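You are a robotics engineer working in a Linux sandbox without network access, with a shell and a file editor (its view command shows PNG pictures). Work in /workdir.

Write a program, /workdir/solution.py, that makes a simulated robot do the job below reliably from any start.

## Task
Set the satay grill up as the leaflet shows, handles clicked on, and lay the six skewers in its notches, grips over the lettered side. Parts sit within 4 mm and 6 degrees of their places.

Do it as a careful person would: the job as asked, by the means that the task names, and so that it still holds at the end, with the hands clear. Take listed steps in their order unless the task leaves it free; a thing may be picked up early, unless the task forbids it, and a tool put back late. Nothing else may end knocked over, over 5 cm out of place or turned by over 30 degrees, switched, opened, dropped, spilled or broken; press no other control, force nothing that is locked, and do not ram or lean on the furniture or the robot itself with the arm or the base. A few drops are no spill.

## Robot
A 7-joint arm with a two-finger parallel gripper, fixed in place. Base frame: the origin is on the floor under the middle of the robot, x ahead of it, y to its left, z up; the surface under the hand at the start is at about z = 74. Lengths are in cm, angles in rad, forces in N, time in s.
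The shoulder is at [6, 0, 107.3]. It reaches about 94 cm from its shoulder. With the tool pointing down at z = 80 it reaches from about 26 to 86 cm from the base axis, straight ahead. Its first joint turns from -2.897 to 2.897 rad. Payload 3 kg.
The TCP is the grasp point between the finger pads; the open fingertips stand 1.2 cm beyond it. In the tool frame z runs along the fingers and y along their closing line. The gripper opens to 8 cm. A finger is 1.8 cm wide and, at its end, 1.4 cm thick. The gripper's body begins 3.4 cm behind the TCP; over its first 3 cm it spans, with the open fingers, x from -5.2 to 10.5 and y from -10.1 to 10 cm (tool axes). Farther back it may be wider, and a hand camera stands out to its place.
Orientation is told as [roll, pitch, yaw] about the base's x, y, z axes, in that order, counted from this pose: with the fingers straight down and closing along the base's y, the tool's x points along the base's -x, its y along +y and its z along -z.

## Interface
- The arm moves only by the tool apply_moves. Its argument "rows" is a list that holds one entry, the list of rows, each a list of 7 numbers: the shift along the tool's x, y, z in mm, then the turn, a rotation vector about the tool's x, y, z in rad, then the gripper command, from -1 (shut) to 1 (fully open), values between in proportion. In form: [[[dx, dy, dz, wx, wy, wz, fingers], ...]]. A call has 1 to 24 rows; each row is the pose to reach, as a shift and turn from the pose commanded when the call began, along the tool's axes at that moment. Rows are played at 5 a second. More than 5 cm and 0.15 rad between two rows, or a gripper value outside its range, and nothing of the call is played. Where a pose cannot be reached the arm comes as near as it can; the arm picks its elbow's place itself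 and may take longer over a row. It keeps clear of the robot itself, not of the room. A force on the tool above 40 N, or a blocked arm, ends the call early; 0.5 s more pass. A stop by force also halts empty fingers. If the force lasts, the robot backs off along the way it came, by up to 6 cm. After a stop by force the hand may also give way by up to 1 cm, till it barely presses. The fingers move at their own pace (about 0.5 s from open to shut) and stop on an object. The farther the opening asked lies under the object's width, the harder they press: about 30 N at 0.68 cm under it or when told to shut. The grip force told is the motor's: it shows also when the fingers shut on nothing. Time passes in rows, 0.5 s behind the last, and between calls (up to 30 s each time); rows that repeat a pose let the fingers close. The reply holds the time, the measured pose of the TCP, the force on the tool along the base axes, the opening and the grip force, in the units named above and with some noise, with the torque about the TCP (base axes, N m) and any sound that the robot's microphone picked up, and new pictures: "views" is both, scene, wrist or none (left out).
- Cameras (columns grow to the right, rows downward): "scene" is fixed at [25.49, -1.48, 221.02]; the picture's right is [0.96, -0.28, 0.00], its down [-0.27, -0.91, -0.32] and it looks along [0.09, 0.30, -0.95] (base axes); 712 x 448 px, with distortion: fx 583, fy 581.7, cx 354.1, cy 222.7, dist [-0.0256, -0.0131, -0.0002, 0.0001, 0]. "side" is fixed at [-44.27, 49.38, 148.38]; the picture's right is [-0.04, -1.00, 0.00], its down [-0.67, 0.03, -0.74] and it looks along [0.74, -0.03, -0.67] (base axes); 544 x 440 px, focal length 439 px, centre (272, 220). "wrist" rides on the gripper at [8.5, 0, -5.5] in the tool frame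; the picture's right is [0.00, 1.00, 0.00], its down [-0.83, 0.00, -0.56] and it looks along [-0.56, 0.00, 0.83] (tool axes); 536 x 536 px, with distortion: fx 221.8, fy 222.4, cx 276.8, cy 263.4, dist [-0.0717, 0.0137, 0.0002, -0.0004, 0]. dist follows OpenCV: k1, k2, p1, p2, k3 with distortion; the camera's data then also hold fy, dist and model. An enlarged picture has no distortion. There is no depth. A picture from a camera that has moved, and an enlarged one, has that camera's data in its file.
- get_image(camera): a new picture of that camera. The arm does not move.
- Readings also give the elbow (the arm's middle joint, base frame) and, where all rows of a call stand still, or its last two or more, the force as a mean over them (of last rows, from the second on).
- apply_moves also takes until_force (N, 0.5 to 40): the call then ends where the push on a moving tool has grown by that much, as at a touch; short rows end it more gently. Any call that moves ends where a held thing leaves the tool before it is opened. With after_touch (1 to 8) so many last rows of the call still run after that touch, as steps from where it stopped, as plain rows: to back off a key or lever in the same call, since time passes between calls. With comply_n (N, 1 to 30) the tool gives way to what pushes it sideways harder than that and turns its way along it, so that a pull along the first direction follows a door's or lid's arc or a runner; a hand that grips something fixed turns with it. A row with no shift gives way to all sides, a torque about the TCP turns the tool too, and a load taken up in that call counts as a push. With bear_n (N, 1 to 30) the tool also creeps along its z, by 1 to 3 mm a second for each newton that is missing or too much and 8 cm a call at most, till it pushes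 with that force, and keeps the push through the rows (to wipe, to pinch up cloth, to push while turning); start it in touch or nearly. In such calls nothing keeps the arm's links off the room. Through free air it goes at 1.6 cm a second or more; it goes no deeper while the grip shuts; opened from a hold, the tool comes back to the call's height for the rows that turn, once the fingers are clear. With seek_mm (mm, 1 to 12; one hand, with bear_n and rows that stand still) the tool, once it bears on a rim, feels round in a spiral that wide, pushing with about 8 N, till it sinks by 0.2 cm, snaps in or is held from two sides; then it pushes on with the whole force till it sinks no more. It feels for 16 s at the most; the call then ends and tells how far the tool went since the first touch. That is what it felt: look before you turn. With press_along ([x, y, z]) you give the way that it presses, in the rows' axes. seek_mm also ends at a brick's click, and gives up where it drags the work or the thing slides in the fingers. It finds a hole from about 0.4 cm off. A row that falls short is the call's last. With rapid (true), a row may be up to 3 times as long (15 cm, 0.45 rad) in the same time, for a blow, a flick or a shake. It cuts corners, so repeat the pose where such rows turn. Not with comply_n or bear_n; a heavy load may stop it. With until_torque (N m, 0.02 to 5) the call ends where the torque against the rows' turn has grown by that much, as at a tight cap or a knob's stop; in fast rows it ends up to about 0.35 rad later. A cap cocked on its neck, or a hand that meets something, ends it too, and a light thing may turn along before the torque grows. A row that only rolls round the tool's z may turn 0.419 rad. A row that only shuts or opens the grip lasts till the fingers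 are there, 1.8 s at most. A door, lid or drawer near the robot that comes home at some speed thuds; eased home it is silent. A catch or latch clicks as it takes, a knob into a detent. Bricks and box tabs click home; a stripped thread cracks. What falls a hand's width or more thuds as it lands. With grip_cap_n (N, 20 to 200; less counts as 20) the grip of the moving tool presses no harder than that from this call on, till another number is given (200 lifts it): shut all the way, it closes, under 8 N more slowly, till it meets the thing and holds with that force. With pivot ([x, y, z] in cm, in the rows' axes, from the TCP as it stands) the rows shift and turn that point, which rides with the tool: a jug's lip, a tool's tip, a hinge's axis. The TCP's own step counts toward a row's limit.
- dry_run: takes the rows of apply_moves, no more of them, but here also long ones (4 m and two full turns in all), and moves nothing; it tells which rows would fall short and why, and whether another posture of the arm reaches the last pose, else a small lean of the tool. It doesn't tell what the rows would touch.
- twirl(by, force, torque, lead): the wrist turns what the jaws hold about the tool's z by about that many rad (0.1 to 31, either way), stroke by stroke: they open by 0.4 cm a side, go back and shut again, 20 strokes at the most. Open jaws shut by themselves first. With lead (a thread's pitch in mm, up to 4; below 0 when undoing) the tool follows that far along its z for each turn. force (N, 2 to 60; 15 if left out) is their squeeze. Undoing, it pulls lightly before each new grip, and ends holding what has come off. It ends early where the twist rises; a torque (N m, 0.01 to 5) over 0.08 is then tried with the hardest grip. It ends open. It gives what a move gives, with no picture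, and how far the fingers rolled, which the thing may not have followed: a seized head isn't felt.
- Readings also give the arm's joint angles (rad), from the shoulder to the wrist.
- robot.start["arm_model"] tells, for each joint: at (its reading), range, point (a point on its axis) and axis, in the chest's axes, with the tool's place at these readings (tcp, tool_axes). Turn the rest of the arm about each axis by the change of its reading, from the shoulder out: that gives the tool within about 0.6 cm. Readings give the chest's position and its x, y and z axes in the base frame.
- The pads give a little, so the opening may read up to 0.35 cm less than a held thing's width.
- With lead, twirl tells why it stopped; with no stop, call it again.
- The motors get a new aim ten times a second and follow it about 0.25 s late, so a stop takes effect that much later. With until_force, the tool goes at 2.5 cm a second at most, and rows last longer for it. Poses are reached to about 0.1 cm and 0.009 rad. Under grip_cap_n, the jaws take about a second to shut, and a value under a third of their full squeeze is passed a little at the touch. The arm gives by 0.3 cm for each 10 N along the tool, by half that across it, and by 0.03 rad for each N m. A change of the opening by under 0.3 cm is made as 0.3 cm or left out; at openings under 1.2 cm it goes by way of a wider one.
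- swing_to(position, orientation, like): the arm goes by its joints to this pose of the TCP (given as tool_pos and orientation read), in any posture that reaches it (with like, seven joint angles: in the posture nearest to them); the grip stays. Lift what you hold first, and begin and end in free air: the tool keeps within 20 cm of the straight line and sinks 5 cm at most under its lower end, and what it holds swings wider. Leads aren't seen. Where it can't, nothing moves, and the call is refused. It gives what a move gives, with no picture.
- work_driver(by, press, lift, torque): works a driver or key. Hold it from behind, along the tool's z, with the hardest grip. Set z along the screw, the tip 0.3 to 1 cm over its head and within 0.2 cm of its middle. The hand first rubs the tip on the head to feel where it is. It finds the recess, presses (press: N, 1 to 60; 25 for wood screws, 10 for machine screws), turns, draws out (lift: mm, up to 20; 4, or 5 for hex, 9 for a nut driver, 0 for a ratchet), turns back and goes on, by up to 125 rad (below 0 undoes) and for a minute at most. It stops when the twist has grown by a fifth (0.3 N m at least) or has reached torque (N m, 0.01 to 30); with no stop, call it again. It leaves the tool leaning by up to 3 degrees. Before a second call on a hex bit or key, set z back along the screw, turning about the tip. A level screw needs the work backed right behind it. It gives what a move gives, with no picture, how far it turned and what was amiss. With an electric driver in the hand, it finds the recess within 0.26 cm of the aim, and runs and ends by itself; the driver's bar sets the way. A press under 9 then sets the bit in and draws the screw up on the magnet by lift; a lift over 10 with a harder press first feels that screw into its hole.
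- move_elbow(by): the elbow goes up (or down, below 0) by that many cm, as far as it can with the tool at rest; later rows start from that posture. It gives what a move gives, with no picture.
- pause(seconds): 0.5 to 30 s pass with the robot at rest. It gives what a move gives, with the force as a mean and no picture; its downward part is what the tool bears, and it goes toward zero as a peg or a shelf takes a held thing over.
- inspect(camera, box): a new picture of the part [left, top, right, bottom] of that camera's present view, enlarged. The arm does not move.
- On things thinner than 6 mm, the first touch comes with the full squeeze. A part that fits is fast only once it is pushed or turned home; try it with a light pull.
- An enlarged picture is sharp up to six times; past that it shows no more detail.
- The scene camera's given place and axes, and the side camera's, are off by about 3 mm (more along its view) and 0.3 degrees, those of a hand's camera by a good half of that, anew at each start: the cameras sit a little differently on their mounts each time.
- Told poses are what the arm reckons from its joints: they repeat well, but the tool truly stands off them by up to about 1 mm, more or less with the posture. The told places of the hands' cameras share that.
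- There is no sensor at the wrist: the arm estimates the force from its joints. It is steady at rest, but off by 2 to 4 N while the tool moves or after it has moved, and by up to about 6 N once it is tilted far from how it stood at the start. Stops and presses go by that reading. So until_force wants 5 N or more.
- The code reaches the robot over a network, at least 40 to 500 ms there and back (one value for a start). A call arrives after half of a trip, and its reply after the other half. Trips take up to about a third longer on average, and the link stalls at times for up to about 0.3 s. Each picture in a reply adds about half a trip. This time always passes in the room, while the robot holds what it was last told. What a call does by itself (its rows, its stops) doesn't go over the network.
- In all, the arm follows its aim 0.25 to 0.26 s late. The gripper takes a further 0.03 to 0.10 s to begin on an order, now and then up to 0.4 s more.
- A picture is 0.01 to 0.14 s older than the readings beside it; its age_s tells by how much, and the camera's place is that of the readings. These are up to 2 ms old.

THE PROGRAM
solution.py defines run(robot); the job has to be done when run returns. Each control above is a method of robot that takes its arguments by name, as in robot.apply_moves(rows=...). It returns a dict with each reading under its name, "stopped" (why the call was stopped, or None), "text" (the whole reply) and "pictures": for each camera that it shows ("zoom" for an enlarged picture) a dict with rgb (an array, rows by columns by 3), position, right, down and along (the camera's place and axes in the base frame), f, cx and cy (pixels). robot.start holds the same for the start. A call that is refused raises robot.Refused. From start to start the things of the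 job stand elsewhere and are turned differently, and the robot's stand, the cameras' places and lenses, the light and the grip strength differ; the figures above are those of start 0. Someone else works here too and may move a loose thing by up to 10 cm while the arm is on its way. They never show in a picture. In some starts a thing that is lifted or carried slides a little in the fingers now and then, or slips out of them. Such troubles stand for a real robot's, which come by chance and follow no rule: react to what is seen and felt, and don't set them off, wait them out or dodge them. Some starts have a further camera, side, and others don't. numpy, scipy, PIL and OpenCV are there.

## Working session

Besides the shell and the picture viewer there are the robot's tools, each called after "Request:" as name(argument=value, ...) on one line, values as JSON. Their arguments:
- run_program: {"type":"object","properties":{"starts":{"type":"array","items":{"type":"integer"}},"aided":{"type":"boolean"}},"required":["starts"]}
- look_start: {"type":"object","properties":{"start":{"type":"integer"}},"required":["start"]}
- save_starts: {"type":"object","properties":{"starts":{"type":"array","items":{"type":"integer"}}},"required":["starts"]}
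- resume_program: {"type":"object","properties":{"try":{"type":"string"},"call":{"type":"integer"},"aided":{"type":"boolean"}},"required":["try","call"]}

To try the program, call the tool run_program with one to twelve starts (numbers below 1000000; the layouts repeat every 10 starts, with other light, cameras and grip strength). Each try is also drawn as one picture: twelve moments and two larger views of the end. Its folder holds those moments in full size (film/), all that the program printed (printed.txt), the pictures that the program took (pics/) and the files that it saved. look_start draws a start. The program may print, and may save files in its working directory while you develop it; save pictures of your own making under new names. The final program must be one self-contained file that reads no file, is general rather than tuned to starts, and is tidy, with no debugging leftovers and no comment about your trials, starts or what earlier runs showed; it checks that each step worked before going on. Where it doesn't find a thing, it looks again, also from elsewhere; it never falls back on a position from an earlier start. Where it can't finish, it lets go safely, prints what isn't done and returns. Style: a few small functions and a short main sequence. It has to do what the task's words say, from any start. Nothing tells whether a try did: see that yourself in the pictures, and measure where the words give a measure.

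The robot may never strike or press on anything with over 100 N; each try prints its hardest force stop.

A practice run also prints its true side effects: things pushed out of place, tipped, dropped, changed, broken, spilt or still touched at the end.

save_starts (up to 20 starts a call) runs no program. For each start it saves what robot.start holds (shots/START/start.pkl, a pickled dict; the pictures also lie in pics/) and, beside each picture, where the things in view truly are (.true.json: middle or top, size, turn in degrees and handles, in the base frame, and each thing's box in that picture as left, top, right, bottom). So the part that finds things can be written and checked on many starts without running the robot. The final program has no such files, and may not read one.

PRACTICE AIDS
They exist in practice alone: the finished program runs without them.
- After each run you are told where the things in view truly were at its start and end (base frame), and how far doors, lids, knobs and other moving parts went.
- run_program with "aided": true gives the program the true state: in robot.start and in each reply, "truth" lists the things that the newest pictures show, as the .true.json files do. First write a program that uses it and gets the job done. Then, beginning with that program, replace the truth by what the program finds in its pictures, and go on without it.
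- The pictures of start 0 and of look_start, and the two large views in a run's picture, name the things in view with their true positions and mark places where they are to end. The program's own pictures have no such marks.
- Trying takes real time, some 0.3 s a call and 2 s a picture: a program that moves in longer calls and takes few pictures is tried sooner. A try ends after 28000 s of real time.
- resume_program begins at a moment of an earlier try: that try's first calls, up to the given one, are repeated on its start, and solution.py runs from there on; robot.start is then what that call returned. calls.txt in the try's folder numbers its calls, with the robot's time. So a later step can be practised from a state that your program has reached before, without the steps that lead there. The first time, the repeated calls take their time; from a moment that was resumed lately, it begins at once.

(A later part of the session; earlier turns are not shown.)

```bash
cd /workdir; cat src/c_seeing.py src/d_arm.py
```

```text
# ---------------------------------------------------------------- pictures

def ramp(value, low, high):
    return np.clip((value - low) / (high - low), 0, 1)


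def likeness(material, colour):
    """How well colours (log brightness, log red/green, log green/blue) suit a material, 0 to 1."""
    _, red, yellow = np.moveaxis(colour, -1, 0)
    if material == 'teal':
        return ramp(-red, 0.06, 0.2) * ramp(yellow, 0.5, 0.3)
    if material == 'brown':
        return ramp(red - 0.5 * yellow, 0.06, 0.14)
    if material == 'bamboo':
        return ramp(yellow - 0.7 * red, 0.08, 0.2) * ramp(red, -0.1, 0)
    if material == 'wood':
        return ramp(red, 0.05, 0.12) * ramp(yellow, 0.11, 0.2)
    if material == 'green':
        return ramp(-red, 0.08, 0.2) * ramp(yellow, 0.25, 0.45)
    if material == 'orange':
        return ramp(red, 0.1, 0.2) * ramp(yellow, 0.15, 0.3) * ramp(yellow - 2.5 * red, 0.1, -0.1)
    if material == 'food':
        return ramp(np.hypot(red, yellow), 0.18, 0.32)
    return ramp(np.hypot(red, yellow), 0.2, 0.1)


@dataclass
class Camera:
    """What has been learnt about a camera: the error of its told pose, and its colour cast."""
    mount: np.ndarray = field(default_factory=lambda: np.eye(4))
    greys: list = field(default_factory=list)

    @property
    def cast(self):
        return np.r_[0, np.median(self.greys[:7], axis=0)]


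class View:
    """A picture with its geometry; `hidden` lists (shape, pose) of what rides in front of the lens."""

    def __init__(self, picture, camera, hidden=()):
        self.picture, self.camera, self.hidden = picture, camera, list(hidden)
        axes = np.column_stack([picture['right'], picture['down'], picture['along']])
        self.told = step_pose(np.r_[picture['position'], Rotation.from_matrix(axes).as_rotvec()])
        rgb = picture['rgb'].astype(np.float32) + 4
        red, green, blue = cv2.split(np.log(cv2.GaussianBlur(rgb, (0, 0), 0.8)))
        self.image = cv2.merge([np.log(cv2.GaussianBlur(rgb.mean(axis=2), (0, 0), 0.6)), red - green, green - blue])
        camera.greys.append(np.percentile(self.image[::4, ::4, 1:], 20, axis=(0, 1)))

    @property
    def frame(self):
        return self.told @ self.camera.mount

    @property
    def eye(self):
        return self.frame[:3, 3]

    def project(self, points):
        """Pixel positions; far outside the picture for points that the lens does not take in."""
        local = apply(inv(self.frame), points)
        depth = np.maximum(local[..., 2], 1e-3)
        x, y = np.clip(local[..., 0] / depth, -2, 2), np.clip(local[..., 1] / depth, -2, 2)
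        k1, k2, p1, p2, k3 = self.picture.get('dist', np.zeros(5))
        r2 = x * x + y * y
        gain = 1 + r2 * (k1 + r2 * (k2 + r2 * k3))
        u = self.picture['f'] * (x * gain + 2 * p1 * x * y + p2 * (r2 + 2 * x * x)) + self.picture['cx']
        v = self.picture.get('fy', self.picture['f']) * (y * gain + p1 * (r2 + 2 * y * y) + 2 * p2 * x * y) + self.picture['cy']
        return np.where(((r2 < 3.5) & (depth > 1))[..., None], np.stack([u, v], -1) - 0.5, -1000.0)

    def sees(self, points, margin=3):
        pixel = self.project(points)
        return ((pixel > margin) & (pixel < np.array(self.image.shape[1::-1]) - 1 - margin)).all(axis=-1)

    def clear_to(self, point, others):
        """Whether nothing that is known stands between the lens and a point."""
        return all(shape.entries(T, self.eye, [point]).min() > 1 for shape, T in [*self.hidden, *others])

    def colours(self, points):
        """The colours at a two-dimensional array of points."""
        pixel = self.project(points).astype(np.float32)
        return cv2.remap(self.image, pixel, None, cv2.INTER_LINEAR, borderMode=cv2.BORDER_REPLICATE) - self.camera.cast


# ---------------------------------------------------------------- spotting things

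CELL = 0.4


class Chart:
    """A view redrawn as seen from straight above, over a square about a centre."""

    def __init__(self, view, centre, half):
        self.view, self.layers = view, {}
        steps = np.arange(-half, half, CELL)
        self.grid = np.stack([*np.meshgrid(centre[0] + steps, centre[1] + steps), np.full((len(steps),) * 2, centre[2])], -1)

    def layer(self, material, z):
        """How much each cell at that height looks like the material."""
        if (material, z) not in self.layers:
            points = self.grid + [0, 0, z]
            colour = self.view.colours(points).astype(np.float32)
            window = np.ones((int((13 if material == 'black' else 6.2) / CELL) | 1,) * 2)
            darkness = cv2.morphologyEx(colour[..., 0], cv2.MORPH_BLACKHAT, window)
            if material == 'ink':
                suits = ramp(darkness, 0.1, 0.35)
            elif material == 'white':
                backdrop = colour[..., 0] + darkness
                suits = ramp(backdrop - cv2.blur(backdrop, window.shape), 0, 0.05)
            elif material == 'black':
                suits = ramp(darkness, 0.4, 0.85) * ramp(np.hypot(colour[..., 1], colour[..., 2]), 0.3, 0.18)
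            elif material == 'brown':
                suits = ramp(darkness, 0.15, 0.35) * likeness('brown', colour)
            else:
                suits = likeness(material, colour)
            self.layers[material, z] = (suits * self.view.sees(points)).astype(np.float32)
        return self.layers[material, z]

    def spot(self, kind, least=0.3):
        """The places that look like this kind of thing, as (score, pose), best first."""
        best, best_yaw = np.zeros((2, *self.grid.shape[:2]))
        turns = int(kind.period * min(np.ptp(kind.shape.corners[:, :2], axis=0).max(), 22) / 1.4)
        for yaw in np.arange(turns) * kind.period / turns:
            scores = [cv2.filter2D(self.layer(patch.material, patch.z), -1, stencil(patch, yaw))
                      for patch in kind.patches]
            score = np.prod(np.maximum(scores, 0.03), axis=0) ** (1 / len(scores))
            best_yaw[score > best], best = yaw, np.maximum(best, score)
        peaks = np.nonzero((best > least) & (best == ndimage.maximum_filter(best, int(4 / CELL))))
        spots = [(score, pose(*point + [0, 0, kind.rest], yaw))
                 for score, point, yaw in zip(best[peaks], self.grid[peaks], best_yaw[peaks])]
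        return sorted(spots, key=lambda spot: -spot[0])


@lru_cache(2048)
def stencil(patch, yaw):
    """The filter that takes the mean inside a turned patch less the mean outside it."""
    size = max(np.hypot(max(np.abs(span(x))), max(np.abs(span(y)))) for x, y in patch.inside + patch.outside)
    steps = CELL * np.arange(-int(size / CELL) - 1, int(size / CELL) + 2)
    turned = (steps[None] + 1j * steps[:, None]) * np.exp(-1j * yaw)

    def within(value, extent):
        low, high = span(extent)
        return ramp(np.minimum(value - low, high - value), -CELL / 2, CELL / 2)

    def mean(rectangles):
        cover = sum(within(turned.real, x) * within(turned.imag, y) for x, y in rectangles)
        return cover / max(np.sum(cover), 1)

    return (mean(patch.inside) - 1.8 * mean(patch.outside)).astype(np.float32)


# ---------------------------------------------------------------- fitting shapes to edges

NOISE, FAINT = 4, 0.07


def edge_candidates(view, shape, T, reach, others):
    """For each outline point: how a step of the part or camera moves it, and the edges found across it."""
    point, along, out, material = shape.outline(T, view.eye, [*view.hidden, *others])
    seen = view.sees(point, 6)
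    point, along, out, material = point[seen], along[seen], out[seen], material[seen]
    if len(point) == 0:
        return np.zeros((0, 12)), np.zeros((0, 41)), np.zeros((0, 41)), np.zeros(0)
    pixel = 0.02 / norm(view.project(point + 0.02 * out) - view.project(point), axis=1)
    stride = np.maximum(0.7 * pixel, reach / 20)[:, None]
    offset = stride * np.arange(-23, 24)
    line = point[:, None] + offset[..., None] * out[:, None]
    taps = np.array([view.colours(line + k * along[:, None]) for k in (-0.24, -0.12, 0, 0.12, 0.24)])
    colour = taps.mean(axis=0)
    change, noise = (norm((c[:, 2:] - c[:, :-2]) * [1, 1.2, 1], axis=2) for c in (colour, (taps[:2] - taps[3:]).sum(axis=0) / 4))
    before, middle, after = change[:, 1:-3], change[:, 2:-2], change[:, 3:-1]
    peak = (middle >= before) & (middle > after)
    offset = offset[:, 3:-3] + peak * stride * 0.5 * (after - before) / np.maximum(2 * middle - before - after, 1e-6)
    faint = np.clip(NOISE * np.median(noise, axis=1, keepdims=True), FAINT, 0.25)
    strength = peak * middle ** 2 / (middle ** 2 + faint ** 2)
    for name in set(material):
        own = colour[material == name]
        strength[material == name] *= np.maximum(*(edge_likeness(name, own[:, k:k - 6], own[:, 6:]) for k in (0, 1)))
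    levers = []
    for frame, sign in ((T, 1), (view.frame, -1)):
        normal = sign * out @ frame[:3, :3]
        levers += [normal, np.cross(apply(inv(frame), point), normal)]
    return np.hstack(levers), offset, strength, pixel


def edge_likeness(material, inside, outside):
    """How well the colours on the two sides of an edge suit the material, 0 to 1."""
    brighter = ramp(outside[..., 0] - inside[..., 0], 0.05, 0.35)
    if material in ('steel', 'paper', 'white'):
        return 1
    if material == 'black':
        return brighter * (0.4 + 0.6 * likeness('plain', inside))
    if material == 'charcoal':
        return (0.7 + 0.3 * brighter) * (0.3 + 0.7 * likeness('plain', inside))
    if material == 'crease':
        return 0.3 + 0.7 * likeness('plain', inside) * likeness('plain', outside)
    return likeness(material, inside) * (1 - 0.7 * likeness(material, outside))


def vote(lever, offset, strength, slack, reach):
    """The step within reach that brings the most outline points onto edges, found by sampling round the best so far."""
    dice = np.random.default_rng(0).normal(size=(6, 500, 6))
    stride, rows = (offset[:, -1] - offset[:, 0]) / 40, np.arange(len(lever))
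    spread = np.minimum(slack, 0.5 * reach / np.sqrt((lever ** 2).mean(axis=0) + 1e-9))
    merit = ndimage.gaussian_filter1d(ndimage.maximum_filter1d(strength, 3), 1.2, mode='constant')
    best = np.zeros((1, 6))
    for throw, width in zip(dice, (1, 0.7, 0.5, 0.3, 0.2, 0.1)):
        steps = np.vstack([best, np.resize(best, throw.shape) + throw * spread * width])
        columns = np.clip(np.round(steps @ lever.T / stride).astype(int) + 20, 0, 40)
        score = merit[rows, columns].mean(axis=1) - 0.008 * ((steps / slack) ** 2).sum(axis=1)
        best = steps[np.argsort(-score)[:25]]
    return best[0]


@dataclass
class Fit:
    pose: np.ndarray
    support: float
    points: int

    def good(self, support=0.5, points=20):
        return self.support >= support and self.points >= points


def fit(shape, guess, views, slack, reach=0.6, others=(), mount_slack=(1e-6,) * 6):
    """Move a shape from the guess onto the pictures' edges.

    The slack says how far each of the six freedoms (in the shape's axes) is likely to be off.
    With mount_slack the camera's mount is corrected along with it.
    """
    T, camera = guess, views[0].camera
    mount = camera.mount
    stiffness = 1 / np.r_[slack, mount_slack] ** 2
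    for reach in (reach, reach / 2, min(reach / 4, 0.2)):
        found = [edge_candidates(view, shape, T, reach, others) for view in views]
        lever, offset, strength, pixel = (np.concatenate(column) for column in zip(*found))
        if len(pixel) < 8:
            return Fit(guess, 0.0, len(pixel))
        drift = np.r_[step_between(guess, T), step_between(mount, camera.mount)]
        step, rows = np.zeros(12), np.arange(len(pixel))
        if T is guess:
            step[:6] = vote(lever[:, :6], offset, strength, slack, reach)
        for share in (0.25, 0.2, 0.15, 0.15):
            window = np.hypot(share * reach, 1.2 * pixel)
            score = strength * np.exp(-0.5 * ((offset - (lever @ step)[:, None]) / window[:, None]) ** 2)
            best = score.argmax(axis=1)
            weight = score[rows, best] / (pixel ** 2 + 0.06 ** 2) * min(1, 40 * len(views) / len(pixel))
            step = np.linalg.solve((lever.T * weight) @ lever + np.diag(stiffness),
                                   lever.T @ (weight * offset[rows, best]) - stiffness * drift)
        T = T @ step_pose(step[:6])
        camera.mount = camera.mount @ step_pose(step[6:])
    near = np.abs(offset - (lever @ step)[:, None]) < (1.2 * pixel + 0.04)[:, None]
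    return Fit(T, float(ramp((strength * near).max(axis=1), 0.15, 0.45).mean()), len(pixel))


def fit_sparingly(shape, guess, views, trials, others):
    """Fit with each (slack, reach) in turn; a freer fit counts only where it is clearly better."""
    best = None
    for slack, reach in trials:
        found = fit(shape, guess, views, slack, reach, others)
        note('   trial', found)  #DEV
        if not best or found.good(max(best.support + 0.18, 0.5), 0.7 * best.points):
            best = found
        if best.good(0.82):
            break
    return best


# ---------------------------------------------------------------- the arm

DOWN = np.diag([-1.0, 1.0, -1.0, 1.0])
FINGERTIP = 1.2
TWIST_MIDDLE, TWIST_RANGE = 0.78, 2.65
WRIST_BALL = 7.5 * unit(np.array(list(itertools.product(np.linspace(-1, 1, 7), np.linspace(-1, 1, 7), [-0.6]))))


def tool_at(x, y, z, yaw=0.0, pitch=0.0, roll=0.0):
    """A tool pose; at zero angles it points down, with the camera on its -x side."""
    return pose(x, y, z, yaw, pitch, roll) @ DOWN


def tips_at(x, y, z, yaw=0.0, pitch=0.0):
    """The tool pose that has the lowest edge of the fingertips at a point."""
    T = tool_at(0, 0, 0, yaw, pitch)
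    return shifted(T, *([x, y, z] - apply(T, [0.9 * np.sign(-pitch), 0, FINGERTIP])))


class Arm:
    def __init__(self, robot):
        self.robot, self.reply = robot, robot.start
        self.shoulder = np.array(robot.start['chest position']) + robot.start['arm_model']['point'][1]
        self.cameras = {name: Camera() for name in robot.start['pictures']}
        self.asked_opening = self.opening

    @property
    def tool(self):
        return tool_at(*self.reply['tool_pos'], *self.reply['orientation'][::-1])

    @property
    def opening(self):
        return self.reply['opening']

    def wrist(self, T):
        inwards = unit(apply(inv(T), self.shoulder)[:2])
        return apply(T, [*(8.8 * inwards), -20.7])

    def reaches(self, T):
        """Whether the wrist stays well inside its range of distance and twist."""
        x, y, _ = apply(inv(T), self.shoulder)
        stretch = self.wrist(T) - self.shoulder
        return norm(stretch[:2]) > 21.5 and norm(stretch) < 71 and abs(wrap(np.arctan2(y, x) - TWIST_MIDDLE)) < TWIST_RANGE

    def polar(self, T):
        """A pose as bearing and radius from the shoulder, height, twist and lean."""
        x, y, _ = T[:3, 3] - self.shoulder
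        bearing = np.arctan2(y, x)
        turn = Rotation.from_matrix((pose(yaw=-bearing) @ T @ DOWN)[:3, :3])
        twist = TWIST_MIDDLE + wrap(2 * np.arctan2(*turn.as_quat()[2:]) - TWIST_MIDDLE)
        lean = (turn * Rotation.from_euler('z', -twist)).as_rotvec()
        return np.array([bearing, np.hypot(x, y), T[2, 3], twist, *lean[:2]])

    def from_polar(self, bearing, radius, z, twist=0.0, *lean):
        lean = lean or (0.0, 0.0)
        return pose(*self.shoulder[:2], z, bearing) @ step_pose([radius, 0, 0, *lean, 0]) @ tool_at(0, 0, 0, twist)

    def arc(self, A, B):
        """Poses from A to B, going round the shoulder."""
        start, change = self.polar(A), self.polar(B) - self.polar(A)
        turn = np.hypot(change[0] + change[3], norm(change[4:]))
        count = int(max(np.hypot(change[0] * (start[1] + max(change[1], 0)), norm(change[1:3])) / 3, turn / 0.11)) + 1
        return [self.from_polar(*(start + change * i / count)) for i in range(count + 1)]

    @staticmethod
    def line(A, B, pace):
        """Poses from A to B, at most `pace` cm apart."""
        step = step_between(A, B)
        count = int(np.ceil(max(norm(step[:3]) / pace, norm(step[3:]) / min(0.12, 0.08 * pace), 1)))
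        return [A @ step_pose(step * (i + 1) / count) for i in range(count)]

    def command(self, control, **arguments):
        try:
            self.reply = control(**arguments)
        except self.robot.Refused as refusal:
            raise Trouble(f'a move was refused ({refusal})') from None

    def follow(self, path, **options):
        """Play a list of poses; returns whether it ran to its end."""
        fingers = float(np.clip(self.asked_opening / 4 - 1, -1, 1))
        for first in range(0, len(path), 24):
            tool = self.tool
            rows = [[*(step_between(tool, T) * [10, 10, 10, 1, 1, 1]).tolist(), fingers] for T in path[first:first + 24]]
            self.command(self.robot.apply_moves, rows=[rows], **options)
            note_reply(self.reply, path[first:first + 24][-1])  #DEV
            if self.reply['stopped'] or norm(step_between(self.tool, path[first:first + 24][-1])[:3]) > 1.5:
                return False
        return True

    def move(self, T, pace=2.5, **options):
        return self.follow(self.line(self.tool, T, pace), **options)

    def settle(self, T):
        """Go to a pose close by, and trim away what the arm falls short of it."""
        for _ in range(3):
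            error = step_between(self.tool, T)
            if norm(error[:3]) < 0.06 and norm(error[3:]) < 0.006:
                break
            self.move(T, 1.0)

    def rise(self, height, pace=2.0, **options):
        return self.move(shifted(self.tool, z=height), pace, **options)

    def set_opening(self, opening, **options):
        self.asked_opening = opening
        self.follow([self.tool] * 2, **options)

    def grips(self, width):
        """Whether the fingers press on something of that width."""
        return self.reply['finger_force'] > 2.5 and -min(0.45, width / 2) < self.opening - width < 0.3

    def heard(self, sound):
        return sound in str(self.reply.get('heard'))

    def look(self, name='wrist'):
        reply = self.robot.get_image(camera=name)
        note_picture(self, name); dev_truth(reply)  #DEV
        return View(reply['pictures'][name], self.cameras[name], [(hand_shape(round(self.opening, 1)), self.tool)])
```

```bash
cd /workdir; cat src/e_bench.py src/f_plans.py
```

```text
# ---------------------------------------------------------------- what stands where

# How far a pose may be off, along and about the thing's own axes.
FIRM = [0.1, 0.1, 0.03, 0.005, 0.005, 0.01]
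SLID = [0.5, 0.1, 0.6, 0.02, 0.1, 0.015]
FLAT = [1, 1, 0.03, 0.005, 0.005, 0.1]
PROPPED = [1, 1, 0.15, 0.005, 0.02, 0.1]
ASKEW = [1, 1, 1, 0.2, 0.15, 0.1]


@dataclass(eq=False)
class Thing:
    """A thing at a place, which is counted from its holder if it stands in one."""
    kind: Kind
    place: np.ndarray = None
    holder: 'Thing' = None
    seat: Seat = None

    @property
    def pose(self):
        return self.holder.pose @ self.place if self.holder else self.place

    def put(self, T, holder=None, seat=None):
        self.place, self.holder, self.seat = inv(holder.pose) @ T if holder else T, holder, seat

    @property
    def grip_point(self):
        """The middle of the top of the piece that it is held by."""
        return apply(self.pose, [self.kind.hold.along[0], 0, self.kind.hold.top])


class Ground:
    """The height of the table and of the things on it, cell by cell."""
    CELL, CELLS = 0.2, 800

    def __init__(self, centre, things):
        self.origin = centre[:2] - self.CELL * self.CELLS / 2
        self.tops = {0: np.full((self.CELLS,) * 2, centre[2], np.float32)}
        for thing in things:
            for solid, planes in zip(thing.kind.shape.solids, thing.kind.shape.planes):
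                self.stamp(apply(thing.pose, solid.corners), planes @ inv(thing.pose))

    def cells(self, points):
        return np.clip(np.round((points[..., :2] - self.origin) / self.CELL).astype(int), 0, self.CELLS - 1)

    def stamp(self, corners, planes):
        low, high = self.cells(corners.min(axis=0) - 0.5), self.cells(corners.max(axis=0) + 0.5)
        x, y = (self.origin[i] + self.CELL * np.arange(low[i], high[i]) for i in (0, 1))
        top, bottom = np.inf, -np.inf
        for nx, ny, nz, offset in planes:
            z = (0.08 * np.hypot(nx, ny) - offset - nx * x[:, None] - ny * y) / (nz or 1e-9)
            top, bottom = (np.minimum(top, z), bottom) if nz >= 0 else (top, np.maximum(bottom, z))
        patch = self.tops[0][low[0]:high[0], low[1]:high[1]]
        patch[:] = np.where((top >= bottom) & (top > patch), top, patch)

    def height(self, points, berth=0):
        """The greatest height within `berth` of each point."""
        if berth not in self.tops:
            disc = cv2.getStructuringElement(cv2.MORPH_ELLIPSE, (2 * round(berth / self.CELL) + 1,) * 2)
            self.tops[berth] = cv2.dilate(self.tops[0], disc)
        return self.tops[berth][tuple(np.moveaxis(self.cells(points), -1, 0))]

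    def overlap(self, points, berth):
        """How far the points would have to rise to be clear."""
        return (self.height(points, berth) - points[:, 2]).max()


class Bench:
    """The arm, and what it knows about the things before it."""

    def __init__(self, robot):
        self.arm = Arm(robot)
        self.box, self.things, self.table = Thing(FIREBOX), [], []
        self.missing = [Thing(kind) for kind in (LEAFLET, BOARD, STAND, GRATE, HANDLE, LOG, SHRIMP, VEGETABLE)
                        for _ in range(kind.count)]
        self.held = self.grip = self.taken_from = None
        self.centre = np.array([*self.arm.tool[:2, 3], TABLE])

    def loose(self, kind):
        return [thing for thing in self.things if thing.kind is kind and not thing.seat]

    def empty(self, seats):
        return [seat for seat in seats if all(thing.seat is not seat for thing in self.things)]

    def forget(self, thing):
        """Mark a thing as one that has to be looked for."""
        thing.put(thing.pose)
        self.things.remove(thing)
        self.missing.append(thing)

    def over_box(self, thing):
        return (np.abs(apply(inv(self.box.pose), thing.pose[:3, 3])[:2]) < [PEG_X + 1, WIDTH]).all()

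    def overhang(self, point):
        """How far a point lies outside the stretch of table that things have been seen to stand on."""
        return (ConvexHull(self.table).equations @ [*point, 1]).max()

    def ground(self, *without):
        return Ground(self.centre, [thing for thing in self.things if thing not in (self.held, *without)])

    def neighbours(self, thing):
        """Shapes and poses of what may hide a thing's edges."""
        rails = [(RAIL.shape, thing.pose @ slot) for slot in STAND_SLOTS if thing.kind is STAND and thing not in self.things]
        return rails + [(other.kind.shape, other.pose) for other in self.things if other is not thing
                        and other.kind not in (LEAFLET, BOARD) and distance(other.pose, thing.pose) < 35]

    def is_free(self, T, opening, ground, berth=0.2):
        """Whether the arm reaches a pose, with the fingers, the hand and the wrist clear."""
        if not self.arm.reaches(T):
            return False
        skin = hand_shape(round(opening, 1)).skin
        fingers, body = apply(T, skin[skin[:, 2] > -3.3]), apply(T, skin[(skin[:, 2] <= -3.3) & (skin[:, 2] > -11)])
        return ground.overlap(fingers, berth) < 0.2 and ground.overlap(np.vstack([body, self.arm.wrist(T) + WRIST_BALL]), 0.8) < -0.3

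    def travel(self, T):
        """Go to a pose: straight up, round the shoulder no higher than is needed, and straight down."""
        arm, ground = self.arm, self.ground()
        load = hand_shape(round(max(arm.opening, arm.asked_opening), 1)).skin
        if self.held:
            load = np.vstack([load, apply(inv(self.grip), self.held.kind.shape.skin)])
        path = arm.arc(arm.tool, T)
        clouds = [np.vstack([apply(P, load), arm.wrist(P) + WRIST_BALL]) for P in path]
        z = [P[2, 3] + max(0, 1.5 + ground.overlap(cloud, 2.0), self.centre[2] + 5 - cloud[:, 2].min()) for P, cloud in zip(path, clouds)]
        z = ndimage.maximum_filter1d(z, 3)
        z = np.minimum(np.maximum.accumulate(z), np.maximum.accumulate(z[::-1])[::-1])
        path = [shifted(P, z=height - P[2, 3]) for P, height in zip(path, z)]
        legs = [[P for A, B in zip(path, path[1:]) for P in arm.line(A, B, 3.5)]]
        legs = [arm.line(arm.tool, path[0], 2.0)] + legs + [arm.line(path[-1], T, 2.0)]
        for leg in legs:
            if norm(step_between(arm.tool, leg[-1])) > 0.3 and not arm.follow(leg):
                raise Trouble(f'the arm was stopped on its way ({arm.reply["stopped"]})')

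    def straighten(self):
        """Bring the elbow back on top if it has wandered off sideways."""
        arm = self.arm
        if abs(arm.reply['joint angles'][2]) > 1.2:
            bearing = arm.polar(self.box.pose)[0]
            self.travel(arm.from_polar(bearing, 45, self.centre[2] + 34))
            note('STRAIGHTEN', arm.reply['joint angles']); DEV['calls'] += 1  #DEV
            arm.command(arm.robot.swing_to, position=arm.reply['tool_pos'], orientation=arm.reply['orientation'],
                        like=[bearing, 0, 0, 2.3, 0, 1.1, 0])

    def look_from(self, T):
        self.travel(T)
        return self.arm.look()

    # ------------------------------------------------------------ finding the firebox

    def find_box(self):
        """Spot the firebox, from other places if need be, and measure it; returns the views taken."""
        arm = self.arm
        bearing, _, z = arm.polar(arm.tool)[:3]
        for turn in (0, -0.7, 0.7, -1.3, 1.3, 0.1):
            if turn:
                self.travel(arm.from_polar(np.clip(bearing + turn, -1.8, 1.8), 45, max(z, TABLE + 34)))
            spots = [spot for name in ('scene', 'wrist') for spot in Chart(arm.look(name), self.centre, 70).spot(FIREBOX, 0.75)]
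            if spots:
                self.box.put(max(spots, key=lambda spot: spot[0])[1])
                self.things, self.centre = [self.box], self.box.pose[:3, 3].copy()
                if views := self.measure_box():
                    return views
        raise Trouble('the firebox was not found')

    def measure_box(self):
        """Fit the firebox and the hand camera's mount together; returns the views taken, or None if that fails."""
        arm, box = self.arm, self.box
        bearing = arm.polar(box.pose)[0]
        views = [self.look_from(tool_at(*self.centre + [0, 0, height], bearing + twist) @ pose(9))
                 for twist, height in ((-1.5, 26), (0, 20), (1.5, 26), (3.1, 21))]
        spots = Chart(views[0], self.centre, 30).spot(FIREBOX)[:1]
        found = max((fit(FIREBOX.shape, T, views, [2, 2, 0.1, 1e-4, 1e-4, 0.1], 1.6) for T in [box.pose, *(T for _, T in spots)]),
                    key=lambda found: found.support)
        note('rough box', found, FIREBOX)  #DEV
        box.put(max((found.pose, found.pose @ pose(yaw=PI)), key=lambda T: lettering(T, views)))
        if not (found.good(0.25) and (rim := self.feel_rim())):
            return None
        found = fit(FIREBOX.shape, pose(*box.pose[:2, 3], rim - RIM, heading(box.pose)), views,
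                    [1, 1, 0.01, 1e-4, 1e-4, 0.1], 0.8, mount_slack=[0.2] * 3 + [0.004] * 3)
        note('box', found, FIREBOX, six(arm.cameras['wrist'].mount))  #DEV
        box.put(found.pose)
        self.centre = box.pose[:3, 3].copy()
        return views

    def feel_rim(self):
        """The height of the rim, by a light touch; None if it is not felt."""
        arm = self.arm
        rim = max((apply(self.box.pose, [0, side * (WIDTH - WALL / 2), RIM]) for side in SIDES), key=lambda point: norm(point[:2]))
        arm.asked_opening = 0
        self.travel(tips_at(*rim + [0, 0, 1.0], heading(arm.tool @ DOWN)))
        arm.rise(-2.0, 0.1, until_force=6)
        return arm.tool[2, 3] - FINGERTIP if arm.reply['stopped'] else None

    def view_box(self, twist=0.0):
        """Look down into the firebox and bring its place up to date, hunting for it if it has been moved."""
        arm, box = self.arm, self.box
        yaw = min((heading(box.pose) + side * PI / 2 for side in SIDES), key=lambda yaw: abs(wrap(yaw - arm.polar(box.pose)[0])))
        view = self.look_from(tool_at(*box.pose[:3, 3] + [0, 0, RIM + 13], yaw + twist))
        if self.held:
            self.held.put(arm.tool @ inv(self.grip))
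        if not self.refit_box(view):
            guesses = [shifted(box.pose, x, y) @ pose(yaw=turn * DEG)
                       for x, y, turn in itertools.product(range(-9, 10, 3), range(-9, 10, 3), range(-36, 37, 12))]
            found = hunt(FIREBOX.shape, guesses, [view], [2, 2, 0.01, 1e-4, 1e-4, 0.1])
            note('HUNTED box', found, FIREBOX)  #DEV
            if not found.good(0.3):
                raise Trouble('the firebox is not where it was')
            box.put(found.pose)
        return view

    def refit_box(self, view):
        """Trim the firebox's place; returns False if the view shows that it is not there."""
        found = fit(FIREBOX.shape, self.box.pose, [view], [0.2, 0.2, 0.03, 1e-4, 1e-4, 0.005], 0.5, self.neighbours(self.box))
        note('refit box', found, FIREBOX)  #DEV
        if found.good(0.4):
            self.box.put(found.pose)
        return found.support >= 0.5 or found.points < 60

    def refit_load(self):
        """See how the held part sits in the fingers, and where the firebox is."""
        thing = self.held
        if not self.arm.grips(thing.kind.hold.width):
            raise Trouble(f'the {thing.kind.name} has slipped')
        view = self.arm.look()
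        thing.put(self.arm.tool @ inv(self.grip))
        found = fit_sparingly(thing.kind.shape, thing.pose, [view], [(FIRM, 0.3), (SLID, 1.2)], self.neighbours(thing))
        note('load', found, thing.kind, 'moved', inv(thing.pose) @ found.pose)  #DEV
        if found.good(0.4):
            thing.put(found.pose)
            self.grip = inv(found.pose) @ self.arm.tool
        return self.refit_box(view)

    # ------------------------------------------------------------ finding the loose things

    def search(self, views=()):
        """Look for the missing things: round the place of one that was lost, then over the whole table."""
        arm = self.arm
        arm.asked_opening = 8
        for lost in [thing for thing in self.missing if thing.place is not None][:1]:
            self.take_stock([self.look_from(T) for T in self.viewpoints(lost.pose)])
        for turns, radius, height in (((-0.55, 0.55), 52, 36), ((-1.0, 0, 1.0), 46, 30)):
            if not any(thing.kind.hold for thing in self.missing):
                break
            views, bearings = list(views), arm.polar(self.box.pose)[0] + np.array(turns)
            for bearing in min(bearings, bearings[::-1], key=lambda order: abs(order[0] - arm.polar(arm.tool)[0])):
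                views += [self.look_from(arm.from_polar(bearing, radius, self.centre[2] + height)), arm.look('scene')]
            self.take_stock(views)

    def viewpoints(self, T):
        """Three poses from which the hand's camera looks at a place from different sides."""
        bearing, radius = self.arm.polar(T)[:2]
        ground = self.ground()
        poses = [self.arm.from_polar(bearing, np.clip(radius, 32, 60), self.centre[2] + 22, twist) @ pose(4)
                 for twist in np.linspace(-1.3, 2.5, 9)]
        poses = [T for T in poses if self.is_free(T, 8, ground)]
        return poses[::max((len(poses) - 1) // 2, 1)]

    def take_stock(self, views):
        """Place the missing things that these views show."""
        charts = [Chart(view, self.centre, min(65, 1.3 * (view.eye[2] - self.centre[2]) + distance(view.frame, self.box.pose)))
                  for view in views]
        close = [view for view in views if view.camera is self.arm.cameras['wrist']]
        for kind in dict.fromkeys(thing.kind for thing in self.missing):
            spots = sorted((spot for chart in charts for spot in self.sightings(kind, chart)), key=lambda spot: -spot[0])
            finds = [(score, self.refit(Thing(kind, self.at_rest(kind, T)), close, 1.6))
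                     for score, T in apart(spots)[:kind.count + 5] if not self.taken(kind, T)]
            note('finds', kind, [(round(score, 2), round(found.support, 2), found.points) for score, found in finds])  #DEV
            for score, found in sorted(finds, key=lambda find: -find[0] - find[1].support):
                wanted = [thing for thing in self.missing if thing.kind is kind]
                if wanted and found.good(max(0.4, 1.15 - score)) and not self.taken(kind, found.pose):
                    wanted[0].put(found.pose)
                    self.missing.remove(wanted[0])
                    self.things.append(wanted[0])
                    note('seen', found, kind)  #DEV
        self.table += [corner[:2] for thing in self.things for corner in apply(thing.pose, thing.kind.shape.solids[0].corners)]

    def taken(self, kind, T, but=None):
        """Whether a thing of that kind is known to lie there already."""
        return any(thing.kind is kind and thing is not but and distance(T, thing.pose) < 2.5
                   and abs(np.sin(PI * (heading(T) - heading(thing.pose)) / kind.period)) < 0.3 for thing in self.things)

    def sightings(self, kind, chart):
        """Spots that are neither behind the firebox or leaflet nor under the robot."""
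        screens = [(thing.kind.shape, thing.pose) for thing in self.things
                   if thing.kind in (FIREBOX, LEAFLET) and thing.kind is not kind]
        return [(score, T) for score, T in chart.spot(kind)
                if self.arm.polar(T)[1] > 20 and chart.view.clear_to(T[:3, 3] + [0, 0, 2.5], screens)]

    def at_rest(self, kind, T):
        """A thing at a spot; a skewer's food and its grip each lie on the table or on the board."""
        T = pose(*T[:2, 3], self.centre[2] + kind.rest, heading(T))
        for board in self.loose(BOARD) if kind.rest else ():
            ends = apply(inv(board.pose) @ T, [[-1.5, 0, 0], [kind.hold.along[0], 0, 0]])
            food, grip = BOARD_SIZE[2] * (np.abs(ends[:, :2]) < BOARD_SIZE[:2]).all(axis=1)
            T = shifted(T, z=food) @ pose(pitch=max(grip - food - 0.2, 0) / -kind.hold.along[0])
        return T

    def refit(self, thing, views, reach, guess=None):
        """Fit a thing near its place or a guess; with several views a part may also turn out to lie askew."""
        trials = [(PROPPED if thing.kind.rest else FLAT, reach)] + [(ASKEW, 2.0)] * bool(len(views) > 1 and thing.kind.hold)
        return fit_sparingly(thing.kind.shape, thing.pose if guess is None else guess, views, trials, self.neighbours(thing))

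    def locate(self, thing, view):
        """Find a thing in a close view, at its place or near it; if it is not there, it is missed from now on."""
        if thing.holder:
            self.locate(thing.holder, view)
        guesses = [thing.pose]
        if not thing.holder:
            for _, T in self.sightings(thing.kind, Chart(view, [*thing.pose[:2, 3], self.centre[2]], 26))[:3]:
                if distance(T, thing.pose) < 14 and not self.taken(thing.kind, T, thing):
                    turn = thing.kind.period * round(wrap(heading(thing.pose) - heading(T)) / thing.kind.period)
                    guesses.append(self.at_rest(thing.kind, T @ pose(yaw=turn)))
        found = max((self.refit(thing, [view], 1.0, T) for T in guesses), key=lambda found: found.support * min(found.points, 40))
        note('locate', found, thing.kind)  #DEV
        if not found.good(0.5):
            self.forget(thing)
            raise Trouble(f'the {thing.kind.name} is not where it was')
        thing.put(found.pose, thing.holder)


def hunt(shape, guesses, views, slack, others=()):
    """The best fit from many guesses."""
    fits = [fit(shape, T, views, slack, 2.0, others) for T in guesses]
    return max(fits, key=lambda found: found.support ** 2 * found.points)


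def apart(spots):
    """The spots, less those that lie on an earlier one."""
    return [(score, T) for i, (score, T) in enumerate(spots) if all(distance(T, U) > 2 for _, U in spots[:i])]


def lettering(box, views):
    """How much print there is on the firebox's -y wall."""
    view = min(views, key=lambda view: apply(inv(box), view.eye)[1])
    x, z = np.meshgrid(np.arange(-10, 10, 0.1), np.arange(3.2, 8.8, 0.2))
    light = view.colours(apply(box, np.stack([x, np.full_like(x, -WIDTH), z], -1)))[..., 0]
    return np.std(light - ndimage.uniform_filter1d(light, 30, axis=1))


# ---------------------------------------------------------------- planning

@dataclass
class Plan:
    """Where the tool meets a thing, in the thing's frame; then it is to be slid by `shift` or put at `goal`."""
    thing: Thing
    grip: np.ndarray
    opening: float
    goal: np.ndarray = None
    shift: np.ndarray = None

    @property
    def tool(self):
        return self.thing.pose @ self.grip


def grips(kind):
    """The tool's poses for pinching a part, in the part's frame, the best first."""
    hold = kind.hold
    return [tool_at(x, 0, hold.tips + FINGERTIP * np.cos(pitch) + 0.9 * abs(np.sin(pitch)), yaw, pitch)
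            for pitch in hold.pitches for x in hold.along for yaw in hold.yaws]


def presses(kind):
    """The tool's poses for pressing on top of a part, in the part's frame, the best first."""
    spots = [*((x, kind.hold.top) for x in kind.hold.along), *kind.hold.ledges]
    return [tips_at(x, 0, z, yaw, pitch * DEG)
            for pitch in (0, 15, -15, 25, 35, 45) for x, z in spots for yaw in np.arange(24) * PI / 12]


def ways_in(bench, seat):
    """The pairs of grip and goal (in the firebox's frame) with which the hand can fill a seat."""
    kind = seat.kind
    ground = bench.ground(*(thing for thing in bench.things if thing.kind is kind))
    goals = [seat.place @ pose(yaw=yaw) for yaw in np.arange(0, 2 * PI, kind.period)]
    return [(grip, goal) for grip in grips(kind) for goal in goals
            if bench.is_free(shifted(bench.box.pose @ goal @ grip, z=seat.drop), kind.hold.width + kind.hold.release, ground, 0)]


def plan_grasp(bench, thing, ways, ground, shift=(0, 0), rooms=(1.6, 0.8, 0.35)):
    """The best grasp of a thing, as it would lie after a shift; None if there is none."""
    for room in rooms:
        for grip, goal in ways:
            if bench.is_free(shifted(thing.pose @ grip, *shift), thing.kind.hold.width + room, ground, 0.2 * (room > 0.5)):
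                return Plan(thing, grip, thing.kind.hold.width + room, goal)
    return None


def slides(bench, parts, ways, ground, obstacles):
    """Free shifts along the table after which the parts can be grasped with room to spare, the shortest first."""
    skin = np.vstack([apply(thing.pose, thing.kind.shape.skin) for thing in {*parts, parts[0].holder or parts[0]}])
    middle = skin.mean(axis=0)[:2]
    step, overhang = np.clip(obstacles.overlap(skin, 0.2) + 0.1, 0.4, 1.0), max(bench.overhang(middle) + 0.5, -2)
    found = []
    for bearing in np.arange(36) * PI / 18:
        graspable = 0
        for length in range(1, 35):
            shift = length * np.array([np.cos(bearing), np.sin(bearing)])
            if obstacles.overlap(skin + [*shift, 0], 0.2) > step or bench.overhang(middle + shift) > overhang:
                break
            graspable = graspable + 1 if all(plan_grasp(bench, part, ways, ground, shift, [1.6]) for part in parts) else 0
            if graspable == 3:
                found.append(shift)
                break
    return sorted(found, key=norm)


def plan_slide(bench, thing, shifts, ground):
    """The first of the shifts that the hand can follow: the stand is held by an end block, the rest pressed on top."""
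    opening = STAND.hold.width + 1.6 if thing.kind is STAND else 0.0
    holds = [grip for grip in (grips(STAND) if opening else presses(thing.kind)) if bench.is_free(thing.pose @ grip, opening, ground)]
    for shift, grip in itertools.product(shifts, holds):
        shares = np.linspace(1, 0, int(norm(shift)) + 2)
        if all(bench.is_free(shifted(thing.pose @ grip, *share * shift), opening, ground) for share in shares):
            return Plan(thing, grip, opening, shift=shift)
    return None


def plan_fetch(bench, seat):
    """A grasp of a part for the seat; failing that, a slide that brings one within grasp."""
    ways = ways_in(bench, seat)
    parts = sorted(bench.loose(seat.kind), key=lambda part: bench.arm.polar(pose(*part.grip_point))[1])
    parts = [part for part in parts if bench.over_box(part)] or parts
    for part in parts:
        if plan := plan_grasp(bench, part, ways, bench.ground(part)):
            return plan
    pushable = [thing for thing in bench.things if thing.kind.hold and thing.kind is not STAND and not thing.holder]
    for pushed in ([], pushable):
        for part in parts:
            mover = part.holder or part
            cargo = [other for other in parts if (other.holder or other) is mover]
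            ground = bench.ground(mover, *cargo)
            if plan := plan_slide(bench, mover, slides(bench, cargo, ways, ground, bench.ground(mover, *cargo, *pushed)), ground):
                return plan
    raise Trouble(f'no {seat.kind.name} can be reached' if parts else f'no {seat.kind.name} was found')
```

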